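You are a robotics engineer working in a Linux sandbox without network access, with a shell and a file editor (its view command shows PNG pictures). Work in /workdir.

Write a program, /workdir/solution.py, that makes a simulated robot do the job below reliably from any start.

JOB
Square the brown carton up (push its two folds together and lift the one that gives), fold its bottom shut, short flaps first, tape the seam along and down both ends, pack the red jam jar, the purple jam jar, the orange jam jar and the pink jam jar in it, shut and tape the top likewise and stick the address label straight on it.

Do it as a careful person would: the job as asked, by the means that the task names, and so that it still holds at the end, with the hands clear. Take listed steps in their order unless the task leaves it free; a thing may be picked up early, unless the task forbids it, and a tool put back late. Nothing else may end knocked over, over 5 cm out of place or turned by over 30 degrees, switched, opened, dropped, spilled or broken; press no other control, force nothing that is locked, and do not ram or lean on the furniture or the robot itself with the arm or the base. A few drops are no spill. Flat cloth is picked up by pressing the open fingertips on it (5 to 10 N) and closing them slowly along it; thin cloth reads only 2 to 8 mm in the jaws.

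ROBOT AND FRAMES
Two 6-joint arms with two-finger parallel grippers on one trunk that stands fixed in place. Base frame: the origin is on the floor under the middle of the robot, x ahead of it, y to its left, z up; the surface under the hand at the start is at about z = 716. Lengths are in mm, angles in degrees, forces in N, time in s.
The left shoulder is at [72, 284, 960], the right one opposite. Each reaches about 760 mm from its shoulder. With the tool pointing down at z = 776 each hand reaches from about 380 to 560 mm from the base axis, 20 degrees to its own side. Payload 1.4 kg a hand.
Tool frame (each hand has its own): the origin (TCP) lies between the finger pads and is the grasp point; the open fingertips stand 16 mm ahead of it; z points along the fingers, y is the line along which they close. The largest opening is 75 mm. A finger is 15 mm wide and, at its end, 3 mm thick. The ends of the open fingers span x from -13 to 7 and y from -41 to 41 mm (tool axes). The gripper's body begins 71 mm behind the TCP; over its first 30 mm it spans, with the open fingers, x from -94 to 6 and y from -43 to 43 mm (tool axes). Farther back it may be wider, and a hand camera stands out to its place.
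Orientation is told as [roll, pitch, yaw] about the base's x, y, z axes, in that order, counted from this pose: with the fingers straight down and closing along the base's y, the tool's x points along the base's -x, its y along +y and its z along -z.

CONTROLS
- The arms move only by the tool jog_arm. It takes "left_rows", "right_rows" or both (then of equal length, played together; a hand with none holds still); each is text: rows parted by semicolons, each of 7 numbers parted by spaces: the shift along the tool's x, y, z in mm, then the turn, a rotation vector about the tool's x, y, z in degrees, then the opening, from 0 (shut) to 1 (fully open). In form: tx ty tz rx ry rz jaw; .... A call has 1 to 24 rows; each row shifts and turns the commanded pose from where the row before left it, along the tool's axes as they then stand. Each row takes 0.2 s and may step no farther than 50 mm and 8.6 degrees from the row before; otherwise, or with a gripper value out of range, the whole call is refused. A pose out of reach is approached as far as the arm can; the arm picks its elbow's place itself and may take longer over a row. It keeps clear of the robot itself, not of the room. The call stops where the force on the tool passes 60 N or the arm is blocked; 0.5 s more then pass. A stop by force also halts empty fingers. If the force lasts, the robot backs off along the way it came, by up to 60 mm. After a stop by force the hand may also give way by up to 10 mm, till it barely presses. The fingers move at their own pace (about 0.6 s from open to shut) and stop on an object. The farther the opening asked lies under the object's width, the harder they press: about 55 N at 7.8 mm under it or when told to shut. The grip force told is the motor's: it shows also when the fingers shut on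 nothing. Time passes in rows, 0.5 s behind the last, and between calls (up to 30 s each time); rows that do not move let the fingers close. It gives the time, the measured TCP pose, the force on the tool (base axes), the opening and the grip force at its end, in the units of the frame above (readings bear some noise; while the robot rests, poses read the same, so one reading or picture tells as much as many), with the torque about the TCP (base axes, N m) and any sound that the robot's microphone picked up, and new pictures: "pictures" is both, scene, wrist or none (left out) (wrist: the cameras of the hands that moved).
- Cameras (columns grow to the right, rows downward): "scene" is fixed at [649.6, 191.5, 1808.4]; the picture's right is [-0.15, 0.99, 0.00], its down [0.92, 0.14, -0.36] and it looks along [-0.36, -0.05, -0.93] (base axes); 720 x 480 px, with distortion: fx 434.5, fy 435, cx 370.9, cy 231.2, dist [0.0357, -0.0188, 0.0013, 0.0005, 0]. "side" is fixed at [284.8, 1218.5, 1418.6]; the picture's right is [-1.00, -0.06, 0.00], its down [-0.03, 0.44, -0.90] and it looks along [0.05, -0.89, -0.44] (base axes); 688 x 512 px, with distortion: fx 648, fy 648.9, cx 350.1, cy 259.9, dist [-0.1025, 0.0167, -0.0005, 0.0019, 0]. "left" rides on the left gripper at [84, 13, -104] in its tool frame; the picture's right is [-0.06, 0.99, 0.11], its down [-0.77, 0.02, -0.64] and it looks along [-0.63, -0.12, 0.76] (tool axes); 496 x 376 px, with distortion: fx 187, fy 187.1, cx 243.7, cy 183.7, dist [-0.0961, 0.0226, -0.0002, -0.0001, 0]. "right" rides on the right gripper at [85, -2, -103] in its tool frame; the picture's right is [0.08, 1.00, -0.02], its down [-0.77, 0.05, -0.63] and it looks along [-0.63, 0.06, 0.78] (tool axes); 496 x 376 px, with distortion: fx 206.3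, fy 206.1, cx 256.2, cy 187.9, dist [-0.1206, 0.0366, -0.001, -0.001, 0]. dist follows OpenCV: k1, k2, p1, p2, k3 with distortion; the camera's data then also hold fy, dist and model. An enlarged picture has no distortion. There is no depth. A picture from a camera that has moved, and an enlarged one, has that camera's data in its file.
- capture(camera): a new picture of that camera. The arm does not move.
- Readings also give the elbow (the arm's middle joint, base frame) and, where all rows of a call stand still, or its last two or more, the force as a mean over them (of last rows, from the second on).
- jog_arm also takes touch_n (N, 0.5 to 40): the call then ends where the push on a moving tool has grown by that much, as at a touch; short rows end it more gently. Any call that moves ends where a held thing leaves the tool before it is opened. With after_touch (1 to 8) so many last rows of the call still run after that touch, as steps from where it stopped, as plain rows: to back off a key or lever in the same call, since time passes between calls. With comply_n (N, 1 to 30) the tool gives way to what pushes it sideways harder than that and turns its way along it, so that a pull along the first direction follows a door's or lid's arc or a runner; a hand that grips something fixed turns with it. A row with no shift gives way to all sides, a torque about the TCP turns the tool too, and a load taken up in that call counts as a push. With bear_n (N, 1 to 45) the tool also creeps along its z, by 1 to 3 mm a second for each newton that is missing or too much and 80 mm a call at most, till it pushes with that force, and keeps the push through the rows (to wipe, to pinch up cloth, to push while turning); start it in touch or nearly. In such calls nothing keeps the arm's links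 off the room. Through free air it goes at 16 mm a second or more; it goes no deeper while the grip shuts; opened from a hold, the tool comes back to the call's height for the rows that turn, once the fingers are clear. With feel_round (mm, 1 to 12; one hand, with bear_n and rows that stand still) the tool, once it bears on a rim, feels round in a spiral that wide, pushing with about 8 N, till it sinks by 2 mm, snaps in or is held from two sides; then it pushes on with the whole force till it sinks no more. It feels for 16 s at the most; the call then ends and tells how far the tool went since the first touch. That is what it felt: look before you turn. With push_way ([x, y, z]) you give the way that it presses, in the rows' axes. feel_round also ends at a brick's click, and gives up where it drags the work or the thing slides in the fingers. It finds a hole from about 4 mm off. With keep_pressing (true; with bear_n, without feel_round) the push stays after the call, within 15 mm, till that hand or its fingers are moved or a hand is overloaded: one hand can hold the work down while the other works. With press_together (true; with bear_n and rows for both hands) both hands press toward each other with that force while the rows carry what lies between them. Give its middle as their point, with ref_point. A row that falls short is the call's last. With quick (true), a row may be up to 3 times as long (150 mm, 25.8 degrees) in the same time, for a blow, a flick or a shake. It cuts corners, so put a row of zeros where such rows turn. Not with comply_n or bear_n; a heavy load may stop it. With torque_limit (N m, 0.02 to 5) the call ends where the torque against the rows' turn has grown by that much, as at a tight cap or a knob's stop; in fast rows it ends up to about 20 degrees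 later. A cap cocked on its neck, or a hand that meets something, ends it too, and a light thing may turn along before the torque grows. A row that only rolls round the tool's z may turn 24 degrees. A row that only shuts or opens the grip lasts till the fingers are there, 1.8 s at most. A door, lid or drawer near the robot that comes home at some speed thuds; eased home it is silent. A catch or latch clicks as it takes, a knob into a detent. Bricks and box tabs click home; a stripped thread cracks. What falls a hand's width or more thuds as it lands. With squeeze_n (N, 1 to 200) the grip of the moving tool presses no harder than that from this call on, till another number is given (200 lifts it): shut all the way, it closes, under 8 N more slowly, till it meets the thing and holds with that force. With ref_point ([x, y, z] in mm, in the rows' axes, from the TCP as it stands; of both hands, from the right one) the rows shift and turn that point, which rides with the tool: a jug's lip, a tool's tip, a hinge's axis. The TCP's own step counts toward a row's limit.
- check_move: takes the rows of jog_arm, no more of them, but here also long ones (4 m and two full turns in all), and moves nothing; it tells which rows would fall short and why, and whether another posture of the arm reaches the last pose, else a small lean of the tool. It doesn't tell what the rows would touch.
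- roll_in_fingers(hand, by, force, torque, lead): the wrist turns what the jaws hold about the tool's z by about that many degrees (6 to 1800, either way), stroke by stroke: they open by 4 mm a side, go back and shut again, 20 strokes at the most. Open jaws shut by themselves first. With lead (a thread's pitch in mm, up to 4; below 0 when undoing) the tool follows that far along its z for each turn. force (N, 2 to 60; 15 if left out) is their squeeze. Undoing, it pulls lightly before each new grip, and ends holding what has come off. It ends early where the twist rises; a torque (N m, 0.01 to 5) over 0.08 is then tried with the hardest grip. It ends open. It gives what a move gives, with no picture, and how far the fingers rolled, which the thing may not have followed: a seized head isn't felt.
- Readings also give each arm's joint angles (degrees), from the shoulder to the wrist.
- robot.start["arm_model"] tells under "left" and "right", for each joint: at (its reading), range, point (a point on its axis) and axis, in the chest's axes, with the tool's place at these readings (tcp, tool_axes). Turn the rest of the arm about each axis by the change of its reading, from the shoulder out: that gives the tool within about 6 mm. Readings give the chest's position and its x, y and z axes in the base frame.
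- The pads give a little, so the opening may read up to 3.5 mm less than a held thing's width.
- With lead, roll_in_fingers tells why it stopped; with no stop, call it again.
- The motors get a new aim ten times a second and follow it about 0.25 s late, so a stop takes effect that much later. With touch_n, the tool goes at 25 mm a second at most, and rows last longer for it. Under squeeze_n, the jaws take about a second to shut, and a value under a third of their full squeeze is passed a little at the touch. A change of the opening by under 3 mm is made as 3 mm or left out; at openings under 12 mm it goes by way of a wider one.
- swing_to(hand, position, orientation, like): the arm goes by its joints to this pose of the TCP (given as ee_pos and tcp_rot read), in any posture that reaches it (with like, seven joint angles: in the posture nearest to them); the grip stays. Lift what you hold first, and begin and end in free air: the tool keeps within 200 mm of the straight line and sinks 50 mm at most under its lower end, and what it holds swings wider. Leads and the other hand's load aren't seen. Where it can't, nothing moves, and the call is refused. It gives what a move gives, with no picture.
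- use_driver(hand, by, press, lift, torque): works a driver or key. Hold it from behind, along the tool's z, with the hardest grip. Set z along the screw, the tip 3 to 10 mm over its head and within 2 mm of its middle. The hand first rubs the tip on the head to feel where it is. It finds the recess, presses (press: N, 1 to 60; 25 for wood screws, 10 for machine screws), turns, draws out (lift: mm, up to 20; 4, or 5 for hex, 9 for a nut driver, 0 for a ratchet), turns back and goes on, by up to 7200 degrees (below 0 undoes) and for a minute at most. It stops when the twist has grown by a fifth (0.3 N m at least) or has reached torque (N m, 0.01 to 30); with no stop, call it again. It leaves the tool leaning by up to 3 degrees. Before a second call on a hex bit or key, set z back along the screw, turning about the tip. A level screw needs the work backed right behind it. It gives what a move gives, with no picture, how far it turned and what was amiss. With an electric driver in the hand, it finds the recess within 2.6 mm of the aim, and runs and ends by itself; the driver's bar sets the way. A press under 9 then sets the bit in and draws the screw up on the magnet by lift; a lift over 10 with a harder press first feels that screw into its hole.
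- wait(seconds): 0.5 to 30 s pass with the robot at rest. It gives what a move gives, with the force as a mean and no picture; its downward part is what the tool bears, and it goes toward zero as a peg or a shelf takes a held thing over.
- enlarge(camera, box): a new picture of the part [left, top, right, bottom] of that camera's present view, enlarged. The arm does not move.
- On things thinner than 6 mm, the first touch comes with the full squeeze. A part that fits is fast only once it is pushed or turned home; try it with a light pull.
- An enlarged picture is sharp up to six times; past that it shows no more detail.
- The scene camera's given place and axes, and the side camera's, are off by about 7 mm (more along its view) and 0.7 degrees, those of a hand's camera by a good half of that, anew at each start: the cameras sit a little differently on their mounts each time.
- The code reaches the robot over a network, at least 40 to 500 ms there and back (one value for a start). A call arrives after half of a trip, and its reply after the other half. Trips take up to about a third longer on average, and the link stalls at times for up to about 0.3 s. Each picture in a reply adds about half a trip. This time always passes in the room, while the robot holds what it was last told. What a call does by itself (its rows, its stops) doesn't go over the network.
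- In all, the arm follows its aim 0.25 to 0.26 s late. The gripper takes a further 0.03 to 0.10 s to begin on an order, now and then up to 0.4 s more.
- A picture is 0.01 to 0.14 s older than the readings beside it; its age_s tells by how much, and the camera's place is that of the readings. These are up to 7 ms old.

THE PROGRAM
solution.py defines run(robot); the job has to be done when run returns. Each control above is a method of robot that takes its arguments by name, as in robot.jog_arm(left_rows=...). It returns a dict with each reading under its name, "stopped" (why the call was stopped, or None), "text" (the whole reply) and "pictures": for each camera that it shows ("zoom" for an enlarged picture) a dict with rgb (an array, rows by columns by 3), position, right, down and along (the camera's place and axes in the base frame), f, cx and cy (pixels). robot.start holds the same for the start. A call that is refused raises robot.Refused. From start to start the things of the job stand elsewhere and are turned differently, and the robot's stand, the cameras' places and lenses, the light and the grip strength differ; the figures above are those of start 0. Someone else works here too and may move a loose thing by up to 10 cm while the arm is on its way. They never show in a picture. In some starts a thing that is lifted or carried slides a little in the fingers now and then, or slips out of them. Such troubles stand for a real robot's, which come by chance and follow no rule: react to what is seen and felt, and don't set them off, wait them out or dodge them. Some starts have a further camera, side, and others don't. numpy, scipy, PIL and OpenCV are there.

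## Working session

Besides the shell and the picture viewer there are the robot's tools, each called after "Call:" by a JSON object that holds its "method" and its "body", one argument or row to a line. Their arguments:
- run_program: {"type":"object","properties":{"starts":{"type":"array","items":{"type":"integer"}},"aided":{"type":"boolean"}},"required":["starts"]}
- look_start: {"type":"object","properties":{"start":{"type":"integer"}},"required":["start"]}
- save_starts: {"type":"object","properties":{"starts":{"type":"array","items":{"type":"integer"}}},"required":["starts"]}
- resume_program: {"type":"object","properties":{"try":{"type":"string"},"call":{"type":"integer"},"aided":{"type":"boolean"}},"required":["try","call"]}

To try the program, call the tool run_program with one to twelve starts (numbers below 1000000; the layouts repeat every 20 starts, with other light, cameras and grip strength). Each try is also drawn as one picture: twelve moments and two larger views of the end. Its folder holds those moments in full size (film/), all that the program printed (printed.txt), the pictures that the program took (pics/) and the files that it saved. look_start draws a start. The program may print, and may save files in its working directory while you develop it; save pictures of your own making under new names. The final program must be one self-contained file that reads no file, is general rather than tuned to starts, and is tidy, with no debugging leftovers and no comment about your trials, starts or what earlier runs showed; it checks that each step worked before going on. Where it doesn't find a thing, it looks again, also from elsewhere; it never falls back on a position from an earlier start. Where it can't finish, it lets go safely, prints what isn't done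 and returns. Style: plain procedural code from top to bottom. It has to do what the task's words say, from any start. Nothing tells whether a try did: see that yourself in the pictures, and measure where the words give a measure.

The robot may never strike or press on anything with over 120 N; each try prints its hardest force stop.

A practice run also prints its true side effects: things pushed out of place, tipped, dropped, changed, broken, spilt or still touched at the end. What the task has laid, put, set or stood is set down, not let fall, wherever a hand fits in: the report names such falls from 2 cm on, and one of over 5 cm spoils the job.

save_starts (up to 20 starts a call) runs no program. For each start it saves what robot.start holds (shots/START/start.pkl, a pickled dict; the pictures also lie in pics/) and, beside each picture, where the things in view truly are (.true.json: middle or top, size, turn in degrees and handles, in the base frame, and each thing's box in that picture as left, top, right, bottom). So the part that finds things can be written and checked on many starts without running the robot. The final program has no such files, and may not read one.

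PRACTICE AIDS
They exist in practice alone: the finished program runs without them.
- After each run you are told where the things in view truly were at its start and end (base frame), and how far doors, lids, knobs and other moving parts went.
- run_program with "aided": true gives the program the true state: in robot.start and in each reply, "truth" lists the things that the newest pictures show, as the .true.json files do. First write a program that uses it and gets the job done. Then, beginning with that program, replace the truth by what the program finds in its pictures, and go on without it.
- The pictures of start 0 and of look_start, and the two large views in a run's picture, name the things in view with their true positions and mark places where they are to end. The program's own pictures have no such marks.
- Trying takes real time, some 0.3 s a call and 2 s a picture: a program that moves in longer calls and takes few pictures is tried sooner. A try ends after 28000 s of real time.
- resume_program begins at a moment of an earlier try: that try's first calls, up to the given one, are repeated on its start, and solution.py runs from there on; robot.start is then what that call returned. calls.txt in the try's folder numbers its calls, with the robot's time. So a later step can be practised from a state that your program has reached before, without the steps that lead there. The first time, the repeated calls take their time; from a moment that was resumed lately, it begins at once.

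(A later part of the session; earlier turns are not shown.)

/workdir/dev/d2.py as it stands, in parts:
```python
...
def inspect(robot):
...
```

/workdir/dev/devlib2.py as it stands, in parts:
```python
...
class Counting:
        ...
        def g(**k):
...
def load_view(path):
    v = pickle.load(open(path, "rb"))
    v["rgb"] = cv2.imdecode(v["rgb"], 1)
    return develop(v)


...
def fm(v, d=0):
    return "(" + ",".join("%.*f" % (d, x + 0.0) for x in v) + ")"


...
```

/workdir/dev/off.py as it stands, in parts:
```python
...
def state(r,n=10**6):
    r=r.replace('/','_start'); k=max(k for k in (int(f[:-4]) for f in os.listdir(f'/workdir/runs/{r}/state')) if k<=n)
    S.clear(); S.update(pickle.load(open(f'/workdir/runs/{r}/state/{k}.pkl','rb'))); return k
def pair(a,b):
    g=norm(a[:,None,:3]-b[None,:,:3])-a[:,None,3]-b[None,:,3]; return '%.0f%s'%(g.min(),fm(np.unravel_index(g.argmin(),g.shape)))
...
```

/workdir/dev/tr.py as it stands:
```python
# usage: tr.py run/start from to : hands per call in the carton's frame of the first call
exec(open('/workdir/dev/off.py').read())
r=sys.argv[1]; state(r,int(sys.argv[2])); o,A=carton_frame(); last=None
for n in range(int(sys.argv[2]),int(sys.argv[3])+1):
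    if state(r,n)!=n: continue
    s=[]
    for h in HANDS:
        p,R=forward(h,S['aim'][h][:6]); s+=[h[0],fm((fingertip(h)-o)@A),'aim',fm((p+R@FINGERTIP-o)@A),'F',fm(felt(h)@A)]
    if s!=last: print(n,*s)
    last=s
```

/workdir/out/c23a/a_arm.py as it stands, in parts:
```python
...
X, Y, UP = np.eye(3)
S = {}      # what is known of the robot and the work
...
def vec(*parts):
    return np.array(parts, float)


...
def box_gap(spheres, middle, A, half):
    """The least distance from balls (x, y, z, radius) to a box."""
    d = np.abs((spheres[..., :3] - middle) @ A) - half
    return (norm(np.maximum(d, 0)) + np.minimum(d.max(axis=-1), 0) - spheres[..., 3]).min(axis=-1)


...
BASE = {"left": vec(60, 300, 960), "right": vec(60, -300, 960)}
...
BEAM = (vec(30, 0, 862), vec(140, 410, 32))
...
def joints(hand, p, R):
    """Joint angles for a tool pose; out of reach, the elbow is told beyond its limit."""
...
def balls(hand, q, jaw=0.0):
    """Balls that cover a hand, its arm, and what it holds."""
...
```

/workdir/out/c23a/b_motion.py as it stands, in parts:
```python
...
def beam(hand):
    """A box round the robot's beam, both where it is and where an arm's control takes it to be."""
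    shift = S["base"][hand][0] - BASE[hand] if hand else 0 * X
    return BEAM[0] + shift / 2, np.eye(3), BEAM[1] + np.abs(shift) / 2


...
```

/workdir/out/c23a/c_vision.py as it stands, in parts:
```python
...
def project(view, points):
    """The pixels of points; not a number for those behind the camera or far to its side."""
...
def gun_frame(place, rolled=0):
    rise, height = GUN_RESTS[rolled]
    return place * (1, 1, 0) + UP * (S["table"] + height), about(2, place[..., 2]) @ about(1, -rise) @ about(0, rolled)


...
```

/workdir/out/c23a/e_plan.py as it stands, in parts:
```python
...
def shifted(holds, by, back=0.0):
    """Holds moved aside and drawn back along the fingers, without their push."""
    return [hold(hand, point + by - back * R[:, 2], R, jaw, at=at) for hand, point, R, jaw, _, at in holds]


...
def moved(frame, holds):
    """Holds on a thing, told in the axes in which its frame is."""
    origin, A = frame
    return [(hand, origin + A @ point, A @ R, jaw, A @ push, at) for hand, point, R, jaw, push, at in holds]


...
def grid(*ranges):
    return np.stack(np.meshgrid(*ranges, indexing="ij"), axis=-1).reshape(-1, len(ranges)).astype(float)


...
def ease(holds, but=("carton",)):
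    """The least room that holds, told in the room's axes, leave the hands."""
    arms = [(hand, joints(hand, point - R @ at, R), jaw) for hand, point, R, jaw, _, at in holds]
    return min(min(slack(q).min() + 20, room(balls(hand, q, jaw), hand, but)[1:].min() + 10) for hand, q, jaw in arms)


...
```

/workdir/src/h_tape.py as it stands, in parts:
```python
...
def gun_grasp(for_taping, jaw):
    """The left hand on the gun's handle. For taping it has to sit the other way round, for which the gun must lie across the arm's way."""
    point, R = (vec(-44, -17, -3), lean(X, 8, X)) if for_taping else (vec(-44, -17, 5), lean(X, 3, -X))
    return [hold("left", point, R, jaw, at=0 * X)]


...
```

```bash
cd /workdir && cat src/b_motion.py
```

```text
def pose(hand):
    return forward(hand, posture(hand))


def fingertip(hand, at=FINGERTIP):
    p, R = pose(hand)
    return p + R @ at


def opening(hand):
    return S["reading"][hand + "_finger_gap"]


# ---------------------------------------------------------------- moving

def strides(hand, track, step, degrees):
    """How many rows each piece of a track of joint angles needs."""
    p, R = forward(hand, track[:, :6])
    turned = np.degrees(np.arccos(np.clip(((R[1:] * R[:-1]).sum(axis=(1, 2)) - 1) / 2, -1, 1)))
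    return np.maximum(norm(np.diff(p, axis=0)) / step, turned / degrees)


def between(track, places):
    return np.column_stack([np.interp(places, range(len(track)), column) for column in track.T])


def allowance(hand, q):
    """What to add to true joint angles to have the motors' aims."""
    return give(hand, q, *S["load"][hand][1:]) - misread(hand, q)


def in_rows(tracks):
    """Tracks cut into steps that fit a row, each with the motors' aims put before it."""
    full = {}
    for hand, track in tracks.items():
        track = np.vstack([S["aim"][hand], track])
        motors = np.clip(track[:, :6] + allowance(hand, track[:, :6]), LOWEST, HIGHEST)
        full[hand] = np.column_stack([np.vstack([S["sent"][hand], motors[1:]]), track])
    counts = np.ceil(np.max([strides(hand, track, 48, 8.3) for hand, track in full.items()], axis=0) + 1e-6)
    places = np.concatenate([i + np.arange(1, n + 1) / n for i, n in enumerate(counts)])
    check_tracks(full)  #DEV
    return {hand: between(track, places) for hand, track in full.items()}


def play(robot, tracks, or_less=False):
    """Plays tracks of true joint angles and openings. It goes on past a few rows that fall only a little short."""
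    shortfall = 0.0
    while min(map(len, tracks.values())):
        tracks = in_rows(tracks)
        done, stop, missed = send(robot, {hand: np.array_split(track, math.ceil(len(track) / 24))[0] for hand, track in tracks.items()})
        shortfall += missed
        if shortfall > 40 and not or_less:
            raise Trouble(stop)
        if shortfall > 40:
            return
        tracks = {hand: track[done:, 6:] for hand, track in tracks.items()}


def send(robot, tracks):
    """Makes one call and keeps count of where the motors were sent. Tells how many rows ran, what stopped them, and how badly."""
    rows = {}
    for hand, track in tracks.items():
        p, R = forward(hand, np.vstack([S["sent"][hand], track[:, :6]]))
        steps = [(*(p[i + 1] - p[i]) @ R[i], *rotvec(R[i].T @ R[i + 1]), jaw) for i, jaw in enumerate(track[:, 12])]
        rows[hand + "_rows"] = ";".join(" ".join("%.4f" % number for number in step) for step in steps)
    S["reading"] = reply = robot.jog_arm(**rows)
    S["heard"] += re.findall(r"\w+", reply.get("heard") or "")
    short = {hand: reply[key] for hand in HANDS for key in reply if key.startswith(hand + " hand out of reach")}
    stop, missed = reply["stopped"] or " ".join(short.values()), math.inf if reply["stopped"] else 4.0 * len(short)
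    row = re.search(r"row (\d+)", stop)
    for hand, track in tracks.items():
        track = track[:max(int(row.group(1)), 1)] if row else track
        (a, b), (A, B) = forward(hand, np.vstack([S["sent"][hand], track[:, :6]])[-2:])
        S["sent"][hand], S["aim"][hand] = np.split(track[-1], [6])
        missing = re.search(r"short by ([\d.]+) mm and ([\d.]+)", short.get(hand, ""))
        if missing:
            length, angle = map(float, missing.groups())
            S["sent"][hand] = joints(hand, b + unit(a - b) * length, B @ turn(rotvec(B.T @ A), angle))
            missed += length + angle
        if "measured one" in stop:
            S["sent"][hand] = motor_angles(hand)
        S["unsure"][hand] += 1
        if missing or reply["stopped"]:
            S["unsure"][hand] = math.inf
            take_aim(hand, track[-1, 12])
    after_call(reply)  #DEV
    return len(track), stop, missed


def take_aim(hand, jaw):
    """Goes on from where the motors were last sent."""
    S["aim"][hand] = np.r_[S["sent"][hand] - allowance(hand, S["sent"][hand]), jaw]


def renew_aim(robot, hand):
    """Tells an arm in free air its whole pose, since after many calls or a stop the count of its steps is no longer exact."""
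    (origin, tilt), (p, R) = S["base"][hand], forward(hand, S["sent"][hand])
    orientation = Rotation.from_matrix(tilt.T @ R @ DOWN_POSE).as_euler("xyz", degrees=True)
    was = [fingertip(one) for one in (hand, other(hand))]  #DEV
    try:
        S["reading"] = robot.swing_to(hand=hand, position=(BASE[hand] + (p - origin) @ tilt).tolist(), orientation=orientation.tolist(),
                                      like=S["reading"][hand + "_joint angles"])
        log("   renew", hand[0], S["unsure"][hand], *[fm(fingertip(one) - p, 1) for one, p in zip((hand, other(hand)), was)])  #DEV
        S["unsure"][hand] = 0
    except robot.Refused as refusal:
        print("The %s arm keeps its count for now: %s" % (hand, refusal))


def named(left, right):
    return {hand: part for hand, part in zip(HANDS, (left, right)) if part is not None}


def off_beam(hand, q, jaw):
    return box_gap(balls(hand, np.array([q, q + allowance(hand, q)]), jaw or 0.0), *beam(hand)).min(axis=0) / 2 - 1


def arms_gap(postures):
    """The room between the arms as their control reckons it; it lets the hands themselves come close."""
    one, two = (balls(hand, q + allowance(hand, q), jaw) - (*S["base"][hand][0] - BASE[hand], 0) for hand, q, jaw in postures)
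    return np.minimum(balls_gap(one[..., ARM, :], two[..., LIMB, :]), balls_gap(one[..., LIMB, :], two[..., ARM, :]))


def off_arm(hand, q, jaw, beside):
    return arms_gap([(hand, q, jaw or 0.0), (other(hand), beside[:6], beside[6])]) / 2 - 7


def leaned_off(R, wanted):
    """Tool axes near R at which nothing that is wanted is below zero."""
    nudges = np.array([about(k, angle) for k, angle in ((0, 0.1), (1, 0.1), (2, 0.1), (2, 0))])
    for _ in range(40):
        lack = (np.minimum(wanted(nudges @ R), 0) ** 2).sum(axis=1)
        if lack[3] < 0.5:
            break
        R = turn(lack[3] - lack[:3], 1.0) @ R
    leaned(DEV["hand"], _)  #DEV
    return R


def state_of(hand, way, beside=None):
    """Joint angles and opening for a waypoint (position, axes, opening); an opening of None stays as it is.
    The tool leans about its fingertips where it has to, to keep off the beam and off the other arm in a given state."""
    jaw = S["aim"][hand][6] if way[2] is None else way[2]

    def solved(R):
        return np.clip(joints(hand, way[0] + (way[1] - R) @ FINGERTIP, R), LOWEST - 4, HIGHEST + 4)

    def wanted(R):
        q = solved(R)
        apart = [] if beside is None or hand in S["taken"] else [off_arm(hand, q, jaw, beside)]
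        return np.column_stack([off_beam(hand, q, jaw), *apart])

    DEV["hand"] = hand  #DEV
    return np.r_[solved(leaned_off(way[1], wanted)), jaw]


def move(robot, left=None, right=None, step=15.0, degrees=6.0, or_less=False):
    """Moves the hands together along straight lines through their waypoints."""
    ways = {hand: way if isinstance(way, list) else [way] for hand, way in named(left, right).items()}
    states, starts, tracks = dict(S["aim"]), dict(S["aim"]), {hand: [] for hand in ways}
    for i in range(max(map(len, ways.values()))):
        pairs = {}
        for hand, way in ways.items():
            p, R, jaw = way[min(i, len(way) - 1)]
            pairs[hand] = np.array([starts[hand], state_of(hand, (p, R, starts[hand][6] if jaw is None else jaw))])
            starts[hand] = pairs[hand][1]
        n = math.ceil(max(strides(hand, pair, step, degrees)[0] for hand, pair in pairs.items()) + 1e-6)
        for k, (hand, pair) in itertools.product(np.arange(1, n + 1) / n, pairs.items()):
            (a, b), (A, B) = forward(hand, pair[:, :6])
            states[hand] = state_of(hand, (a + (b - a) * k, A @ from_rotvec(rotvec(A.T @ B) * k), pair[1, 6]), states[other(hand)])
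            tracks[hand].append(states[hand])
    play(robot, tracks, or_less)


def grip(robot, left=None, right=None):
    play(robot, {hand: [np.r_[S["aim"][hand][:6], jaw]] for hand, jaw in named(left, right).items()})


def beam(hand):
    """A box round the robot's beam, both where it is and where an arm's control takes it to be."""
    shift = S["base"][hand][0] - BASE[hand] if hand else 0 * X
    return BEAM[0] + shift / 2, np.eye(3), BEAM[1] + np.abs(shift) / 2


def from_beam(hand):
    """The shift that takes a hand well away from the beam."""
    return max(35 - box_gap(balls(hand, posture(hand)), *beam(hand)), 0) * X


def room(spheres, hand=None, but=()):
    """The distances from balls to the table, the robot's beam and each known thing."""
    boxes = [beam(hand)] + [box for name, parts in S["things"].items() if name not in but for box in parts]
    return np.array([(spheres[..., 2] - spheres[..., 3]).min(axis=-1) - S["table"]] + [box_gap(spheres, *box) for box in boxes])


def stays_clear(gaps, spheres, distance=22):
    """Whether a way keeps a good distance from everything, except near ends that lie closer."""
    gone = np.r_[0, np.cumsum(norm(np.diff(spheres[..., :3], axis=0)).max(axis=1))]
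    asked = np.minimum(np.minimum(gaps[..., :1] + gone / 8, gaps[..., -1:] + (gone[-1] - gone) / 8) - 3, distance)
    return (gaps >= asked).all()


def route(hand, start, goal, beside=None, distance=22):
    """Postures between which the arm can swing freely from start to goal, or None."""
    jaw = max(start[6], goal[6])

    def gaps(spheres):
        return room(spheres, hand) if beside is None else np.vstack([room(spheres, hand), balls_gap(spheres, beside) - 15])

    def free(a, b):
        spheres = balls(hand, np.linspace(a, b, 3 + int(np.abs(b - a).max() / 2))[:, :6], jaw)
        return stays_clear(gaps(spheres), spheres, distance)

    if free(start, goal):
        return np.array([start, goal])
    chance = np.random.default_rng(0)
    nodes = start + (goal - start) * chance.uniform(-0.3, 1.3, (500, 1)).clip(0, 1)
    nodes[:, :6] += chance.normal(size=(500, 6)) * chance.uniform(3, 35, (500, 1))
    p, R = forward(hand, np.array([start, goal])[:, :6])
    nodes[:8, :6] = np.vstack([joints(hand, p + UP * rise, R) for rise in (40, 80, 130, 200)])
    nodes[8:10, :6] = [(end[0], 10, 70, 60, 90, end[5]) for end in (start, goal)]
    kept = (margin(nodes[:, :6]) > 5) & (gaps(balls(hand, nodes[:, :6], jaw)).min(axis=0) > distance)
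    nodes, plain = np.vstack([start, goal, nodes[kept][:200]]), 2 + kept[:10].sum()
    length = norm((nodes[:, None] - nodes)[..., :6] * vec(1.5, 1.5, 1.2, 1, 1, 0.7)) + 10
    length[:plain, :plain] *= 0.6
    cost, paths, offers = {0: 0.0}, {0: [0]}, np.full(length.shape, np.inf)
    offers[0, 2:] = (length[0] + 1.5 * length[1])[2:]
    for _ in range(1200):
        i, j = np.unravel_index(offers.argmin(), offers.shape)
        if np.isinf(offers[i, j]):
            break
        offers[i, j] = np.inf
        if free(nodes[i], nodes[j]):
            cost[j], paths[j] = cost[i] + length[i, j], paths[i] + [j]
            if free(nodes[j], goal):
                return nodes[paths[j] + [1]]
            offers[j] = cost[j] + length[j] + 1.5 * length[1]
            offers[:, [1, *paths]] = np.inf
    return route(hand, start, goal, beside, distance - 12) if distance > 0 else None


def follow(robot, routes, step):
    """Plays routes of equal length at an even pace."""
    spent = np.r_[0, np.cumsum(np.max([strides(h, r, step, 7.5) for h, r in routes.items()], axis=0) + 1e-6)]
    places = np.interp(np.linspace(0, spent[-1], 1 + math.ceil(spent[-1]))[1:], spent, range(len(spent)))
    play(robot, {hand: between(track, places) for hand, track in routes.items()})
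    for hand in routes:
        if S["unsure"][hand] > 15:
            renew_aim(robot, hand)


def evenly(postures):
    gone = np.r_[0, np.cumsum(norm(np.diff(postures, axis=0)) + 1e-6)]
    return between(postures, np.interp(np.linspace(0, gone[-1], 120), gone, range(len(gone))))


def swing(robot, left=None, right=None, step=42.0):
    """Takes the hands through free air to a waypoint each, round all known things and each other."""
    goals = {hand: state_of(hand, way) for hand, way in named(left, right).items()}
    if len(goals) == 2:
        routes = {hand: route(hand, S["aim"][hand], goal) for hand, goal in goals.items()}
        if all(found is not None for found in routes.values()):
            routes = {hand: evenly(found) for hand, found in routes.items()}
            spheres = [balls(hand, track[:, :6], track[:, 6].max()) for hand, track in routes.items()]
            if stays_clear(balls_gap(*spheres) - 15, np.concatenate(spheres, axis=1)):
                return follow(robot, routes, step)
    for order in itertools.permutations(goals):
        states, routes = dict(S["aim"]), {}
        for hand in order:
            still = states[other(hand)]
            routes[hand] = route(hand, states[hand], goals[hand], balls(other(hand), still[:6], still[6]))
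            states[hand] = goals[hand]
        if all(found is not None for found in routes.values()):
            for hand in order:
                follow(robot, {hand: evenly(routes[hand])}, step)
            return
    raise Trouble("no free way for the arm")


SPARE = vec(5, 5, 14, 6, 12, 4)


def slack(q):
    """For each joint, the degrees left to its limits beyond what is kept spare."""
    return np.minimum(q - LOWEST - SPARE, HIGHEST - q - SPARE.clip(0, 8))


def tip(hand, point, R, jaw=None, push=0 * UP, at=FINGERTIP):
    """A waypoint that puts a point of the hand at a place, pushing with a force.
    The tool leans off R if the reach or the beam needs it; a hand that carries something also leans away from the other arm."""
    def postures(R):
        q = joints(hand, point - R @ at, R)
        return q, q + give(hand, q, push, at)

    def wanted(R):
        q, asked = postures(R)
        apart = [off_arm(hand, asked, jaw, S["aim"][other(hand)]) - 2.5] if hand in S["taken"] else []
        return np.column_stack([slack(q), margin(asked + allowance(hand, asked)) - 2, off_beam(hand, asked, jaw) - 2, *apart])

    DEV["hand"] = hand  #DEV
    return (*forward(hand, postures(leaned_off(R, wanted))[1]), jaw)


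def outward(hand, point):
    """Tool axes that lean away from the arm's base, the more the farther off a point is."""
    way = (point - BASE[hand]) * (1, 1, 0)
    return lean(way, np.interp(norm(way), (400, 600), (0, 30)), -way)


def aside(hand, jaw=None):
    """A waypoint beside the robot, out of the cameras' way."""
    return (*forward(hand, vec(80 if hand == "left" else -80, 0, 90, 65, 90, 0)), jaw)


def wake(robot):
    S.update(reading=robot.start, heard=[], things={}, table=718.0, failures=0, aim={}, taken={}, unsure=dict.fromkeys(HANDS, 0))
    S["base"] = {hand: (BASE[hand], np.eye(3)) for hand in HANDS}
    S["offsets"] = {hand: np.zeros(6) for hand in HANDS}
    S["mount"] = {camera: np.zeros(6) for camera in (*HANDS, "scene")}
    S["load"] = {hand: EMPTY for hand in HANDS}
    S["sent"] = {hand: motor_angles(hand) for hand in HANDS}
    S["tint"] = {}
    for hand in HANDS:
        take_aim(hand, min(opening(hand) / 75, 1.0))
```

```bash
cd /workdir && cat src/a_arm.py; sed -n 140,200p runs/125_start193/log.txt | cut -c1-170; python3 dev/v.py 2 700 125/193:60,606,610,611
```

```text
"""Squares up a carton, tapes its bottom, packs four jam jars, tapes its top and sticks the label on."""
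import itertools
import math
import re

import cv2
import numpy as np
from scipy.optimize import least_squares
from scipy.spatial.transform import Rotation

HANDS = ("left", "right")
X, Y, UP = np.eye(3)
S = {}      # what is known of the robot and the work


class Trouble(Exception):
    """A step that could not be done."""


# ---------------------------------------------------------------- geometry

def vec(*parts):
    return np.array(parts, float)


def norm(v):
    return np.linalg.norm(v, axis=-1)


def unit(v):
    return v / np.maximum(norm(v), 1e-9)[..., None]


def sin(angle):
    return np.sin(np.radians(angle))


def cos(angle):
    return np.cos(np.radians(angle))


def atan(y, x):
    return np.degrees(np.arctan2(y, x))


def wrap(angle, period=360.0):
    return (angle + period / 2) % period - period / 2


def rotvec(R):
    return np.degrees(cv2.Rodrigues(R)[0].ravel())


def from_rotvec(v):
    return cv2.Rodrigues(np.radians(v))[0]


def turn(axis, angle):
    return from_rotvec(unit(axis) * angle)


def about(k, angles):
    """Rotations about the k-th axis, one for each angle."""
    R = np.zeros(np.shape(angles) + (3, 3))
    i, j, c, s = (k + 1) % 3, (k + 2) % 3, cos(angles), sin(angles)
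    R[..., k, k], R[..., i, i], R[..., j, j], R[..., j, i], R[..., i, j] = 1, c, c, s, -s
    return R


def axes(z, x):
    """Tool axes with the fingers along z and the tool's x nearest to the given way."""
    z = unit(z)
    x = unit(x - z * (x @ z))
    return np.column_stack([x, np.cross(z, x), z])


def lean(way, angle, x):
    """Tool axes with the fingers turned by an angle from straight down toward a level way."""
    return axes(unit(way) * sin(angle) - UP * cos(angle), x)


def box_gap(spheres, middle, A, half):
    """The least distance from balls (x, y, z, radius) to a box."""
    d = np.abs((spheres[..., :3] - middle) @ A) - half
    return (norm(np.maximum(d, 0)) + np.minimum(d.max(axis=-1), 0) - spheres[..., 3]).min(axis=-1)


def balls_gap(one, other):
    one, other = one[..., :, None, :], other[..., None, :, :]
    return (norm(one[..., :3] - other[..., :3]) - one[..., 3] - other[..., 3]).min(axis=(-1, -2))


# ---------------------------------------------------------------- the arms

DOWN_POSE = np.diag([-1.0, 1.0, -1.0])
BASE = {"left": vec(60, 300, 960), "right": vec(60, -300, 960)}
LOWEST, HIGHEST = vec(-140, -88, 16, -88, 2, -118), vec(140, 118, 175, 88, 178, 118)
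SPRINGS = vec(80, 80, 80, 10, 10, 10)       # N m for a radian that a joint gives
FINGERTIP = vec(0, 0, 16)
BEAM = (vec(30, 0, 862), vec(140, 410, 32))
EMPTY = (np.zeros((0, 4)), 0 * UP, FINGERTIP)       # a hand's load: its balls, the force that bears it, and where
HAND_BALLS = np.array([(0, 0, 4, 10), (-10, 0, -20, 18), (-16, 0, -46, 23), (-48, 0, -44, 22), (-78, 0, -56, 22),
                       (-12, 26, -75, 19), (-12, -26, -75, 19), (-76, 26, -75, 19), (-76, -26, -75, 19),
                       (-44, 0, -105, 32), (-44, 0, -140, 31), (-44, 0, -172, 31),
                       (25, 0, -118, 10), (55, 0, -118, 10), (91, 0, -116, 22)], float)
WRIST_BALLS = np.array([(68, 0, -4, 32), (67, 0, 20, 32), (27, 0, 60, 32), (0, 0, 74, 46)], float)
FOREARM_BALLS = np.array([(10, 0, 35, 38), (10, 0, 70, 33), (0, 0, 125, 39), (0, 40, 195, 40), (0, -40, 195, 40), (-48, 26, 233, 47), (-48, -26, 233, 47)], float)
ARM, LIMB = slice(19, 34), slice(34)        # which balls cover an arm without and with its hand


def other(hand):
    return HANDS[hand == "left"]


def joints(hand, p, R):
    """Joint angles for a tool pose; out of reach, the elbow is told beyond its limit."""
    origin, tilt = S["base"][hand]
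    w = (p - 166.3 * R[..., 2] - 44 * R[..., 0] - origin) @ tilt
    swivel = atan(w[..., 1], w[..., 0])
    A = about(2, -swivel) @ tilt.T @ R
    pitch = atan(-A[..., 0, 2], -A[..., 2, 2])
    side = np.degrees(np.arcsin(np.clip(A[..., 1, 2], -1, 1)))
    B = DOWN_POSE @ about(0, -side) @ about(1, -pitch) @ A
    r, h = np.hypot(w[..., 0], w[..., 1]) - 20 + 74 * sin(pitch), w[..., 2] + 74 * cos(pitch)
    d = np.hypot(r, h)
    bend = np.degrees(np.arccos(np.clip((d * d - 264 ** 2 - 252.24 ** 2) / (2 * 264 * 252.24), -1, 1)))
    shoulder = atan(r, h) - atan(252.24 * sin(bend), 264 + 252.24 * cos(bend))
    elbow = bend + 13.76 - np.maximum(d - 516.24, 0) / 4
    return np.stack([swivel, shoulder, elbow, 180 + pitch - shoulder - elbow, 90 - side, atan(B[..., 1, 0], B[..., 0, 0])], axis=-1)


def links(hand, q):
    """The elbow, and the places and axes of the forearm's end, the wrist and the tool."""
    origin, tilt = S["base"][hand]
    swivel = tilt @ about(2, q[..., 0])
    elbow = origin + 20 * swivel[..., 0] + 264 * (swivel @ about(1, q[..., 1]))[..., 2]
    F = swivel @ about(1, q[..., 1] + q[..., 2] - 180)
    knuckle, A = elbow + F @ vec(60, 0, -245), F @ about(1, q[..., 3])
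    wrist = knuckle - 74 * A[..., 2]
    R = A @ about(0, 90 - q[..., 4]) @ DOWN_POSE @ about(2, q[..., 5])
    return elbow, (knuckle, F), (wrist, A), (wrist + 166.3 * R[..., 2] + 44 * R[..., 0], R)


def forward(hand, q):
    return links(hand, q)[3]


def margin(q):
    """Degrees left to the nearest joint limit."""
    return np.minimum(q - LOWEST, HIGHEST - q).min(axis=-1)


def carried(origin, A, local):
    """Balls (x, y, z, radius) given in a frame, told in the room's axes."""
    middles = origin[..., None, :] + local[:, :3] @ np.swapaxes(A, -1, -2)
    return np.concatenate([middles, np.broadcast_to(local[:, 3:], middles.shape[:-1] + (1,))], axis=-1)


def balls(hand, q, jaw=0.0):
    """Balls that cover a hand, its arm, and what it holds."""
    elbow, forearm, wrist, tool = links(hand, q)
    spread = vec(0, 37 * jaw, 0, 0)
    parts = [carried(*tool, np.vstack([HAND_BALLS[:4] + spread, HAND_BALLS[:4] - spread, HAND_BALLS[4:]])),
             carried(*wrist, WRIST_BALLS), carried(*forearm, FOREARM_BALLS)]
    parts += [carried(elbow + t * (BASE[hand] - elbow), np.eye(3), vec(0, 0, 0, 44)[None]) for t in (0.2, 0.4, 0.6, 0.8)]
    return np.concatenate(parts + [carried(*tool, S["load"][hand][0])], axis=-2)


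def jacobian(hand, q, at):
    """Metres for a radian that a point of the tool moves with each joint."""
    p, R = forward(hand, q[..., None, :] + 0.01 * np.eye(7, 6))
    point = p + R @ at
    return (point[..., :6, :] - point[..., 6:, :]) / 1000 / math.radians(0.01)


def give(hand, q, push, at):
    """By how much the soft joints give when a point of the tool pushes with a force."""
    return np.degrees(jacobian(hand, q, at) @ push / SPRINGS)


def misread(hand, q):
    """By how much the joints' true angles differ from the motors': an offset, and the play that the arm's weight takes up."""
    _, (knuckle, _), (wrist, A), (p, R) = links(hand, q)
    palm = p + R @ vec(-36, 0, -100)
    levers = [(np.cross(UP, palm - hinge) * axis).sum(axis=-1) for hinge, axis in ((knuckle, A[..., 1]), (wrist, -A[..., 0]), (wrist, R[..., 2]))]
    return S["offsets"][hand] + 0.25 * np.tanh(np.stack(levers, axis=-1) / vec(10, 12, 6)) @ np.eye(6)[3:]


def rectified(hand, p, R):
    """A pose told by the robot, moved along with the arm's true base."""
    origin, tilt = S["base"][hand]
    return origin + tilt @ (p - BASE[hand]), tilt @ R


def motor_angles(hand):
    R = Rotation.from_euler("xyz", S["reading"][hand + "_tcp_rot"], degrees=True).as_matrix() @ DOWN_POSE
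    return joints(hand, *rectified(hand, vec(*S["reading"][hand + "_ee_pos"]), R))


def posture(hand):
    q = motor_angles(hand)
    return q + misread(hand, q)
[200] off -5
[201] @ short L(402,26,182) F(1,-2,-10) g75 R(320,-74,270) F(-1,-1,1) g41
[203] see 2 (356,77,837) y41 t90 r0 sk94 (0,0,0,0)(-2,75,-37,90) (0.88) sd0.9 
[205]    renew r 19 (-1.8,0.4,-2.0) (0.0,-0.0,-0.3)
[211] @ bent L(397,27,172) F(0,-1,-7) g75 R(346,-91,241) F(-3,-2,2) g38
[212] see 1 (361,65,837) y42 t90 r0 sk93 (0,0,0,0)(-0,75,17,90) (0.68,0.75) sd0.8 
[215]    ~lean r 13
[216]   fold 42 F6.8 lag 3 F(0,3,-3) F(-1,-3,-5)
[216]    ~lean r 15
[217]   fold 66 F7.2 lag 25 F(3,5,-10) F(-0,-1,-6)
[217]    ~lean r 13
[218]   fold 66 F10.0 lag 24 F(1,5,-12) F(-0,-1,-6)
[218]    ~lean r 13
[219]   fold 66 F10.0 lag 25 F(2,5,-12) F(-0,-1,-6)
[219]    ~lean r 13
[220]   fold 66 F10.0 lag 25 F(2,5,-12) F(-0,-1,-6)
[220] TROUBLE the flap does not fold shut_and_tape:2556 fold_flaps:1878 trap_short_flaps:1852 fold:1768
[223]    ~lean r 11
[226]    renew l 36 (-0.8,-0.0,0.3) (-0.1,0.0,-0.1)
[227]    renew r 18 (0.0,0.0,0.0) (0.1,0.0,-0.1)
[230] see 3 (350,77,837) y42 t90 r0 sk92 (0,0,0,0)(-3,43,5,53) (0.45,0.80) sd0.7 
[233] see 3 (350,77,837) y42 t90 r0 sk92 (0,0,0,0)(-2,43,5,53) (0.77,0.76,0.58,0.62,0.61,0.77,0.76,0.58,0.61,0.60,0.72,0.70,0.54,0.51,0.52,0.72,0.70,0.53,0.51,0.53,0.74,0
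[236] see 3 (350,77,837) y42 t90 r0 sk92 (0,0,0,0)(-3,88,5,88) (0.80,0.73,0.80,0.80,0.82,0.76,0.70,0.76,0.76,0.79,0.80,0.73,0.80,0.80,0.82,0.80,0.75,0.80,0.80,0.83,0.80,0
[239] see 3 (350,77,837) y42 t90 r0 sk92 (0,0,0,0)(-2,88,5,88) (0.83,0.82,0.59,0.63,0.68,0.82,0.81,0.60,0.63,0.67,0.75,0.75,0.52,0.51,0.55,0.72,0.72,0.51,0.49,0.55,0.76,0
[242] gun (201.9,519.1,-44.5) 0.86 0.94 0.18
[244] gun (201.9,519.2,-44.5) 0.86 0.94 0.18
[244] gun off (2,-13,-1)
[248] see 3 (351,78,837) y42 t90 r0 sk92 (0,0,0,0)(-2,88,4,87) (0.82) sd0.8 
[252] see 3 (352,76,837) y41 t90 r0 sk92 (0,0,0,0)(-3,88,4,87) (0.75,0.74) sd0.5 
[254]    lag (-1,0,-2)
[255] @ near L(400,26,185) F(1,-1,-3) g75 R(333,-61,155) F(1,1,-7) g41
[256]   fold 90 F4.5 lag 8 F(-0,-0,-2) F(2,-0,-7)
[257] see 1 (352,76,837) y41 t90 r0 sk92 (0,0,0,0)(-2,88,5,90) (0.94) sd0.9 
[257] off -2
[258] @ short L(397,26,167) F(-1,0,-4) g75 R(318,-75,270) F(-0,-0,1) g41
[260] see 2 (351,76,837) y41 t90 r0 sk92 (0,0,0,0)(-2,88,6,90) (0.89) sd0.5 
[267] @ bent L(394,27,166) F(-1,0,-4) g75 R(343,-91,242) F(-1,-1,1) g38
[268] see 1 (358,69,837) y42 t90 r0 sk93 (0,0,0,0)(-2,88,19,90) (0.74,0.75) sd0.8 
[271]    renew r 17 (-0.3,0.2,-0.2) (0.0,0.1,0.0)
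[272]    ~lean r 8
[273]   fold 42 F6.8 lag -3 F(-1,3,-3) F(-0,-3,-5)
[273]    ~lean r 9
[274]   fold 66 F6.4 lag 10 F(1,2,-7) F(-0,-0,-4)
[274]    ~lean r 8
[275]   fold 66 F8.1 lag 7 F(0,2,-8) F(-0,-1,-4)
[278] @ out L(325,100,288) F(0,-0,-0) g0 R(420,-13,176) F(1,1,-12) g0
[278] flat (4,-1,2)
[280] see 2 (351,76,837) y42 t90 r0 sk93 (0,0,0,0)(-2,90,90,90) (0.79,0.78) sd0.7 
[283]   fold 24 F7.8 lag -1 F(0,-6,-3) F(2,8,-15)
[284]   fold 42 F7.7 lag -2 F(-0,-6,-5) F(1,6,-14)
[285]   fold 60 F7.5 lag -5 F(0,-3,-5) F(1,4,-14)
[286]   fold 88 F6.6 lag -4 F(-0,-2,-8) F(1,1,-14)
[289] see 1 (348,80,837) y41 t90 r0 sk92 (0,0,0,0)(90,90,90,90) (0.74,0.74) sd0.9 
[291] seam 0 3
[292] @ held L(340,85,243) F(-1,1,1) g0 R(410,46,175) F(0,0,-16) g0
[293] see 1 (350,77,837) y42 t90 r0 sk93 (0,0,0,0)(90,90,90,90) (0.98) sd1.0 
[295]    renew l 22 (-0.6,-3.3,-1.8) (-0.1,0.2,-0.0)
[299] gun (201.9,519.2,-44.6) 0.86 0.94 0.18
[303] @ taken g21.9 []
[306]    lag (-3,-4,4)
[307]    lag (-2,1,-2)
```

View /workdir/out/a.png

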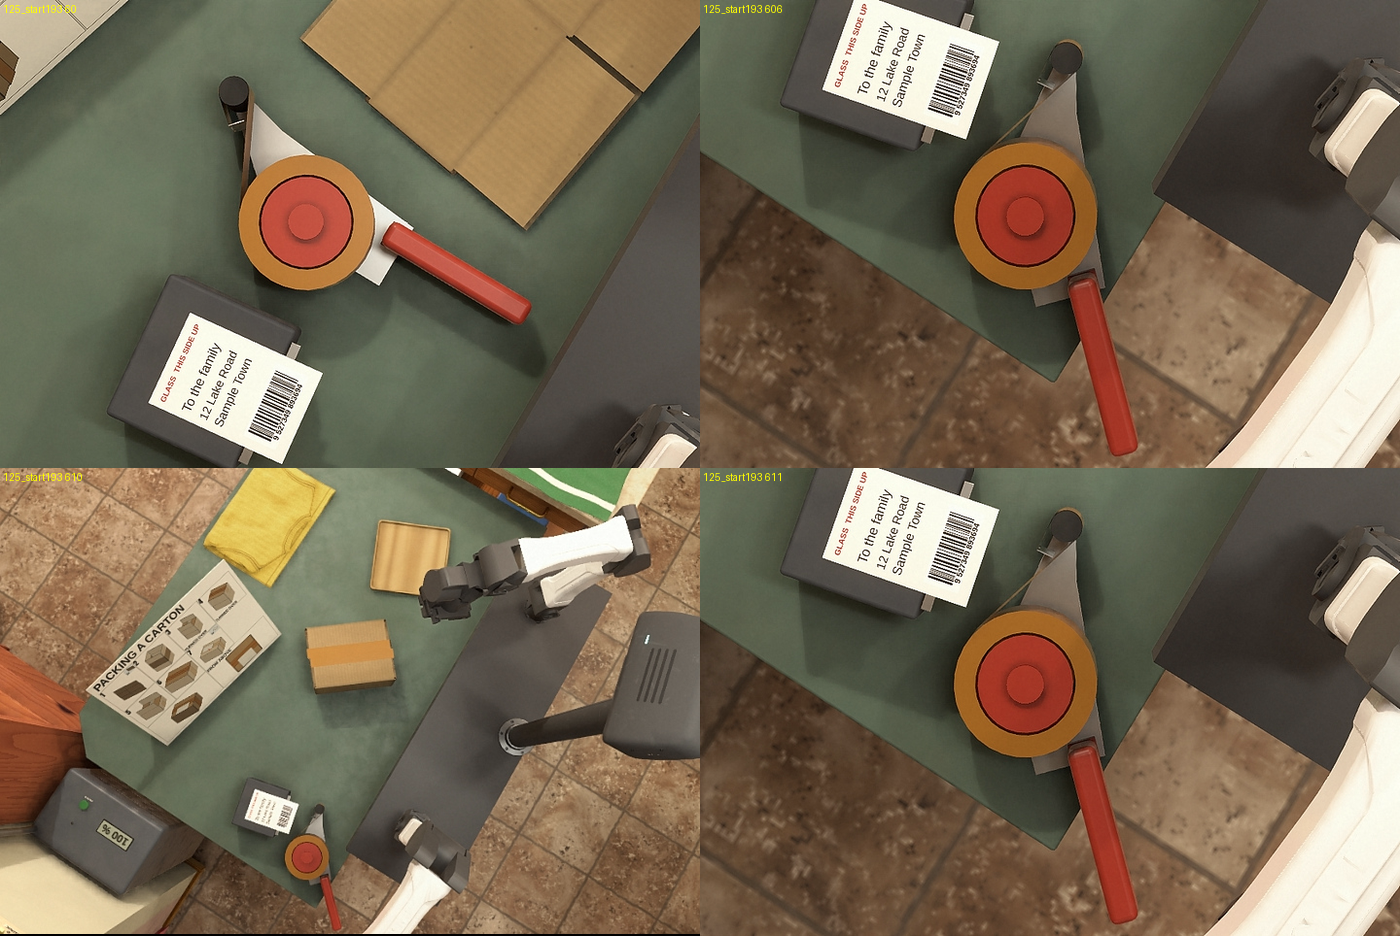

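```bash
cd /workdir && python3 dev/tr.py 125/193 610 616 | cut -c1-200 | head -40; cat > /tmp/t.py <<'E'
exec(open('/workdir/dev/off.py').read())
print(state('125/193',612)); print(S['gun'],S['park'],S['base']['left'][0],S['table'],S['offsets']['left'])
for place in (vec(194.5,523.3,-44.3),S['park']):
  for ft in (False,True):
    for h in (75,50,25,0):
        hand,p,R,jaw,_,at=moved(gun_frame(place),shifted(gun_grasp(ft,1.0),h*UP))[0]
        q=joints(hand,p-R@at,R); b=balls(hand,q,jaw); g=box_gap(b[:,None],*beam(hand))
        base=np.array([(*BASE[hand]+z*UP,45) for z in (-70,-40,0,20)])
        print(ft,h,fm(q),fm(p),'beam %.0f b%d'%(g.min(),g.argmin()),'base',pair(b[:23],base),'upper',pair(b[:23],b[30:34]),'fore',pair(b[:19],b[23:30]), round(ease([(hand,p,R,jaw,_,at)],S['things'])))
E
python3 /tmp/t.py; grep -h "park (" runs/1[0-2][0-9]_start*/log.txt runs/099*/log.txt | awk '{print $5}' | sort | uniq -c | awk '{printf "%s%s ",$1,$2}'
```

```text
611 l (142,664,271) aim (141,664,273) F (-0,-0,1) r (-194,-21,241) aim (-195,-20,241) F (0,-0,0)
612 l (123,561,41) aim (124,561,40) F (-0,0,-1) r (-194,-21,241) aim (-195,-20,241) F (0,-0,0)
613 l (124,561,26) aim (124,561,22) F (0,1,-5) r (-194,-21,241) aim (-195,-20,241) F (0,-0,0)
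616 l (123,560,28) aim (124,561,26) F (0,0,-1) r (-194,-21,241) aim (-194,-21,241) F (-0,-0,0)
612
[194.5 523.3 -44.2] [200. 532. -44.] [ 45.3 304.7 960.8] 712.9047745349334 [ 0.  -0.  -0.6 -2.8  0.9 -2. ]
False 75 (58,8,136,37,93,103) (151,542,818) beam 41 b12 base 143(7,0) upper 132(22,1) fore 34(15,0) 31
False 50 (58,13,138,30,93,103) (151,542,793) beam 41 b12 base 147(7,0) upper 128(22,1) fore 35(15,0) 31
False 25 (58,18,139,24,93,103) (151,542,768) beam 41 b12 base 153(12,0) upper 125(22,1) fore 35(15,0) 31
False 0 (58,24,140,17,93,103) (151,542,743) beam 42 b12 base 156(22,3) upper 122(22,2) fore 36(15,0) 31
True 75 (78,19,126,39,96,-57) (151,542,810) beam 71 b18 base 171(2,0) upper 151(22,0) fore 34(15,0) 61
True 50 (78,24,128,33,96,-57) (151,542,785) beam 63 b18 base 172(18,1) upper 148(22,1) fore 35(15,0) 59
True 25 (78,28,129,27,96,-57) (151,542,760) beam 61 b18 base 172(18,0) upper 146(22,1) fore 35(15,0) 58
True 0 (79,33,129,22,96,-57) (151,542,735) beam 61 b18 base 173(18,0) upper 145(22,1) fore 36(15,0) 58
False 75 (58,10,133,37,93,102) (157,550,818) beam 51 b12 base 153(7,0) upper 137(22,1) fore 34(15,0) 32
False 50 (58,15,135,31,93,102) (157,550,793) beam 51 b12 base 157(7,0) upper 132(22,1) fore 35(15,0) 32
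False 25 (58,20,137,24,93,102) (157,550,768) beam 51 b12 base 164(12,0) upper 129(22,1) fore 35(15,0) 32
False 0 (58,25,138,18,93,102) (157,550,743) beam 51 b12 base 167(22,3) upper 127(22,1) fore 36(15,0) 32
True 75 (78,21,124,39,96,-58) (157,550,810) beam 71 b33 base 180(2,0) upper 153(22,0) fore 34(15,0) 63
True 50 (78,25,126,34,96,-58) (157,550,785) beam 69 b33 base 182(18,1) upper 151(22,0) fore 35(15,0) 61
True 25 (78,30,127,28,96,-58) (157,550,760) beam 67 b33 base 182(18,0) upper 150(22,0) fore 35(15,0) 60
True 0 (78,34,127,23,96,-58) (157,550,735) beam 65 b33 base 184(18,0) upper 149(22,1) fore 36(15,0) 60
46 3(200,532,-44) 2(232,500,-52) 1(264,228,80) 2(264,260,-92) 1(264,276,80) 1(280,340,72) 1(280,452,88) 1(296,340,-92) 1(296,372,64) 1(296,388,80) 2(296,596,-44) 1(328,308,-92) 1(328,324,-92) 1(328,516,-36) 2(344,420,-36) 2(360,484,-36) 1(376,548,-52) 1(392,372,-84) 1(392,436,-52) 1(392,436,-60) 2(488,372,72) 1(536,468,-68) 1(552,372,72) 1(552,452,-60) 2(568,468,-44) 2(584,404,-60) 
```

```bash
cd /workdir && cat > /tmp/t.py <<'E'
exec(open('/workdir/dev/off.py').read())
import inspect
print(state('125/193',613))
print(inspect.signature(load_view))
v=load_view('/workdir/runs/125_start193',610) if 0 else S['scene']
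im=cv2.resize(v['rgb'][...,::-1].copy(),None,fx=1.6,fy=1.6)
c=grid((-1,1),(-1,1),(1,))*BEAM[1]+BEAM[0]
for p in project(v,c)*1.6: cv2.circle(im,tuple(int(x) for x in p),4,(0,255,0),-1)
cv2.imwrite('/workdir/out/a.png',im)
for n in (612,613,614,615):
    state('125/193',n)
    q=S['sent']['left']; b=balls('left',q,1.0)-(*S['base']['left'][0]-BASE['left'],0)
    g=box_gap(b[:,None],BEAM[0],np.eye(3),BEAM[1])
    print(n,fm(q),S['reading']['left_ee_pos'],S['reading']['left_joint angles'],S['reading']['right_ee_pos']); print(np.round(g).astype(int))
print(np.round(b).astype(int)[13:27])
E
python3 /tmp/t.py; grep -l "robot's body" runs/1[01][0-9]_*/log.txt runs/12*/log.txt runs/099*/log.txt | xargs grep -c "robot's body"
```

```text
runs/103_start4/log.txt:2
runs/104_start7/log.txt:2
runs/106_start4/log.txt:6
runs/108_start4/log.txt:4
runs/112_start10/log.txt:16
runs/125_start163/log.txt:4
runs/125_start193/log.txt:20bash: 31937 Segmentation fault         python3 /tmp/t.py
```

View /workdir/out/a.png

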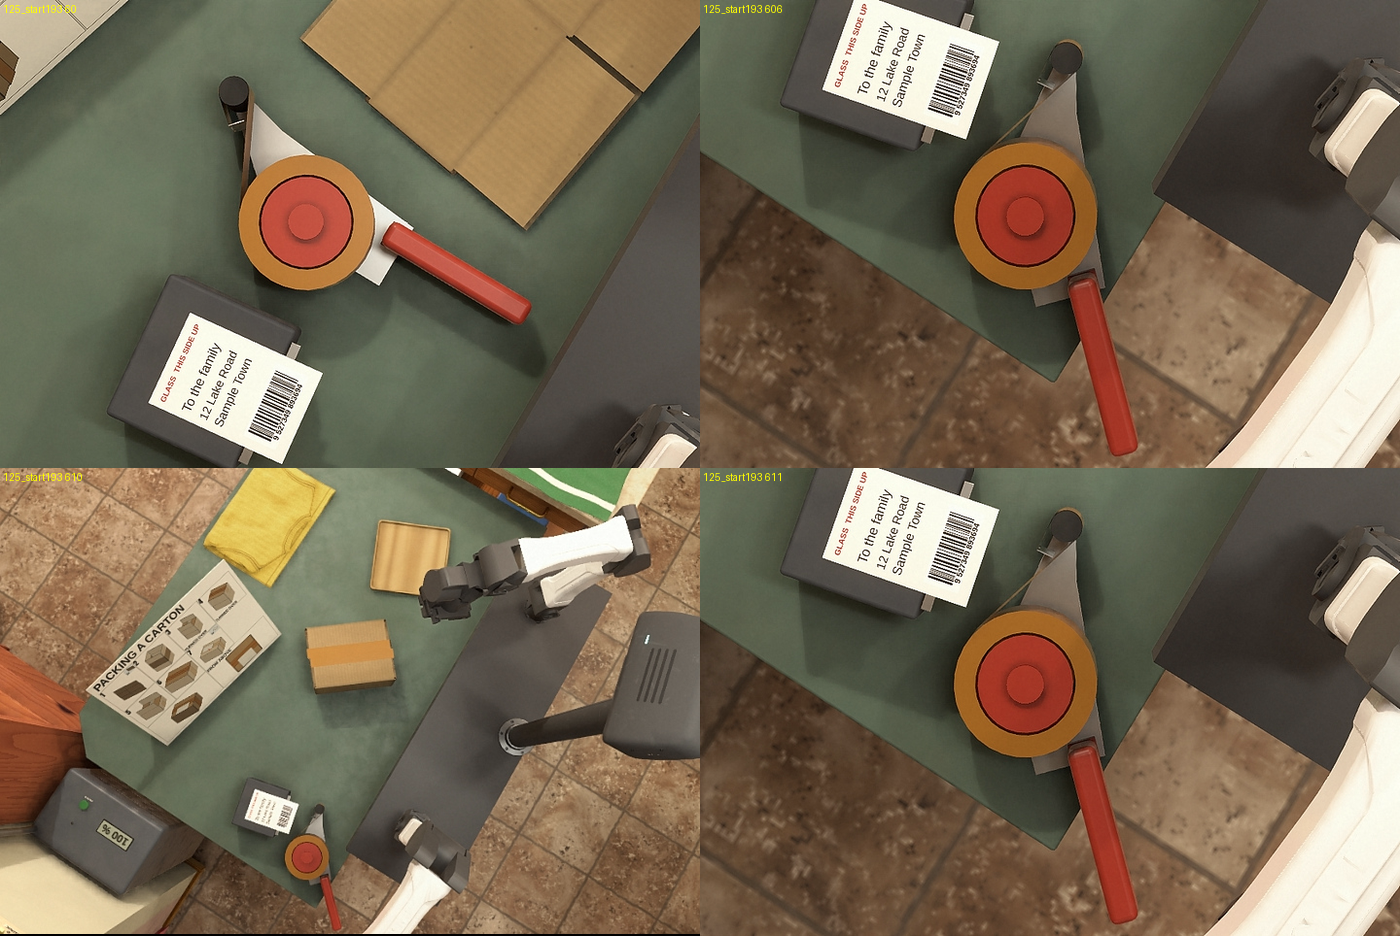

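```bash
cd /workdir && grep -n -A12 "def load_view" dev/devlib2.py; cat > /tmp/t.py <<'E'
exec(open('/workdir/dev/off.py').read())
for n in (612,613,614,615):
    state('125/193',n)
    q=S['sent']['left']; b=balls('left',q,1.0)-(*S['base']['left'][0]-BASE['left'],0)
    g=box_gap(b[:,None],BEAM[0],np.eye(3),BEAM[1])
    print(n,fm(q),S['reading']['left_ee_pos'],S['reading']['left_joint angles'],S['reading']['right_ee_pos']); print(np.round(g).astype(int))
print(np.round(b).astype(int)[8:27])
v=S['scene']
im=cv2.resize(cv2.imread('/workdir/runs/125_start193/pics/610_scene.png'),None,fx=1.6,fy=1.6)
c=grid((-1,1),(-1,1),(1,))*BEAM[1]+BEAM[0]
for p in project(v,c)*1.6: cv2.circle(im,tuple(int(x) for x in p),4,(0,255,0),-1)
cv2.imwrite('/workdir/out/a.png',im)
E
python3 /tmp/t.py
```

```text
69:def load_view(path):
70-    v = pickle.load(open(path, "rb"))
71-    v["rgb"] = cv2.imdecode(v["rgb"], 1)
72-    return develop(v)
73-
74-
75-def draw_fit(views, slabs, marks):
76-    if not DEV["draw"]:
77-        return
78-    os.makedirs("my", exist_ok=True)
79-    for view, (which, local, normal, pixels) in zip(views, marks):
80-        im = view["rgb"].copy()
81-        for m, A, h in zip(*slabs):
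612 (58,8,136,40,92,105) [154.5, 524.1, 814.9] [-58.2, 8.0, 0.0, 136.6, 39.7, 88.4, -104.2] [254.8, -116.1, 1016.3]
[133 119 113  98  81  67  59  37  54 113  76  84  34  66  85 107 138 159 171 150 163 164 148 180 205 229 283 282 278 278 231 179 126  74]
613 (58,12,138,35,92,105) [155.2, 524.9, 800.6] [-58.2, 10.6, 0.0, 137.8, 35.8, 88.3, -104.4] [254.8, -116.1, 1016.3]
[137 120 112  97  86  67  59  37  54 113  76  84  34  62  76  95 134 156 169 143 154 151 133 166 192 218 275 273 274 274 229 177 125  73]
614 (58,12,138,35,92,105) [155.2, 524.9, 800.7] [-58.2, 10.6, 0.0, 137.8, 35.8, 88.3, -104.4] [254.8, -116.1, 1016.3]
[137 120 112  97  86  67  59  37  54 113  76  84  34  63  76  95 134 156 169 143 154 151 133 166 192 218 275 273 274 274 229 177 125  73]
615 (58,12,138,35,92,105) [155.2, 524.9, 800.7] [-58.2, 10.6, 0.0, 137.8, 35.8, 88.3, -104.4] [254.8, -116.1, 1016.3]
[137 120 112  97  86  67  59  37  54 113  76  84  34  63  76  95 134 156 169 143 154 151 133 166 192 218 275 273 274 274 229 177 125  73]
[[ 210  474  858   22]
 [ 184  541  872   19]
 [ 146  505  875   19]
 [ 228  495  875   19]
 [ 190  459  878   19]
 [ 187  502  905   32]
 [ 188  505  940   31]
 [ 188  508  972   31]
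 [ 140  553  914   10]
 [ 119  575  913   10]
 [  94  600  909   22]
 [ 223  565  957   32]
 [ 224  565  981   32]
 [ 204  534 1024   32]
 [ 190  512 1040   46]
 [ 185  504 1075   38]
 [ 176  489 1105   33]
 [ 156  457 1147   39]
 [ 103  448 1207   40]][ WARN:0@0.220] global loadsave.cpp:275 findDecoder imread_('/workdir/runs/125_start193/pics/610_scene.png'): can't open/read file: check file path/integrity
Traceback (most recent call last):
  File "/tmp/t.py", line 9, in <module>
    im=cv2.resize(cv2.imread('/workdir/runs/125_start193/pics/610_scene.png'),None,fx=1.6,fy=1.6)
cv2.error: OpenCV(4.12.0) /io/opencv/modules/imgproc/src/resize.cpp:4208: error: (-215:Assertion failed) !ssize.empty() in function 'resize'
```

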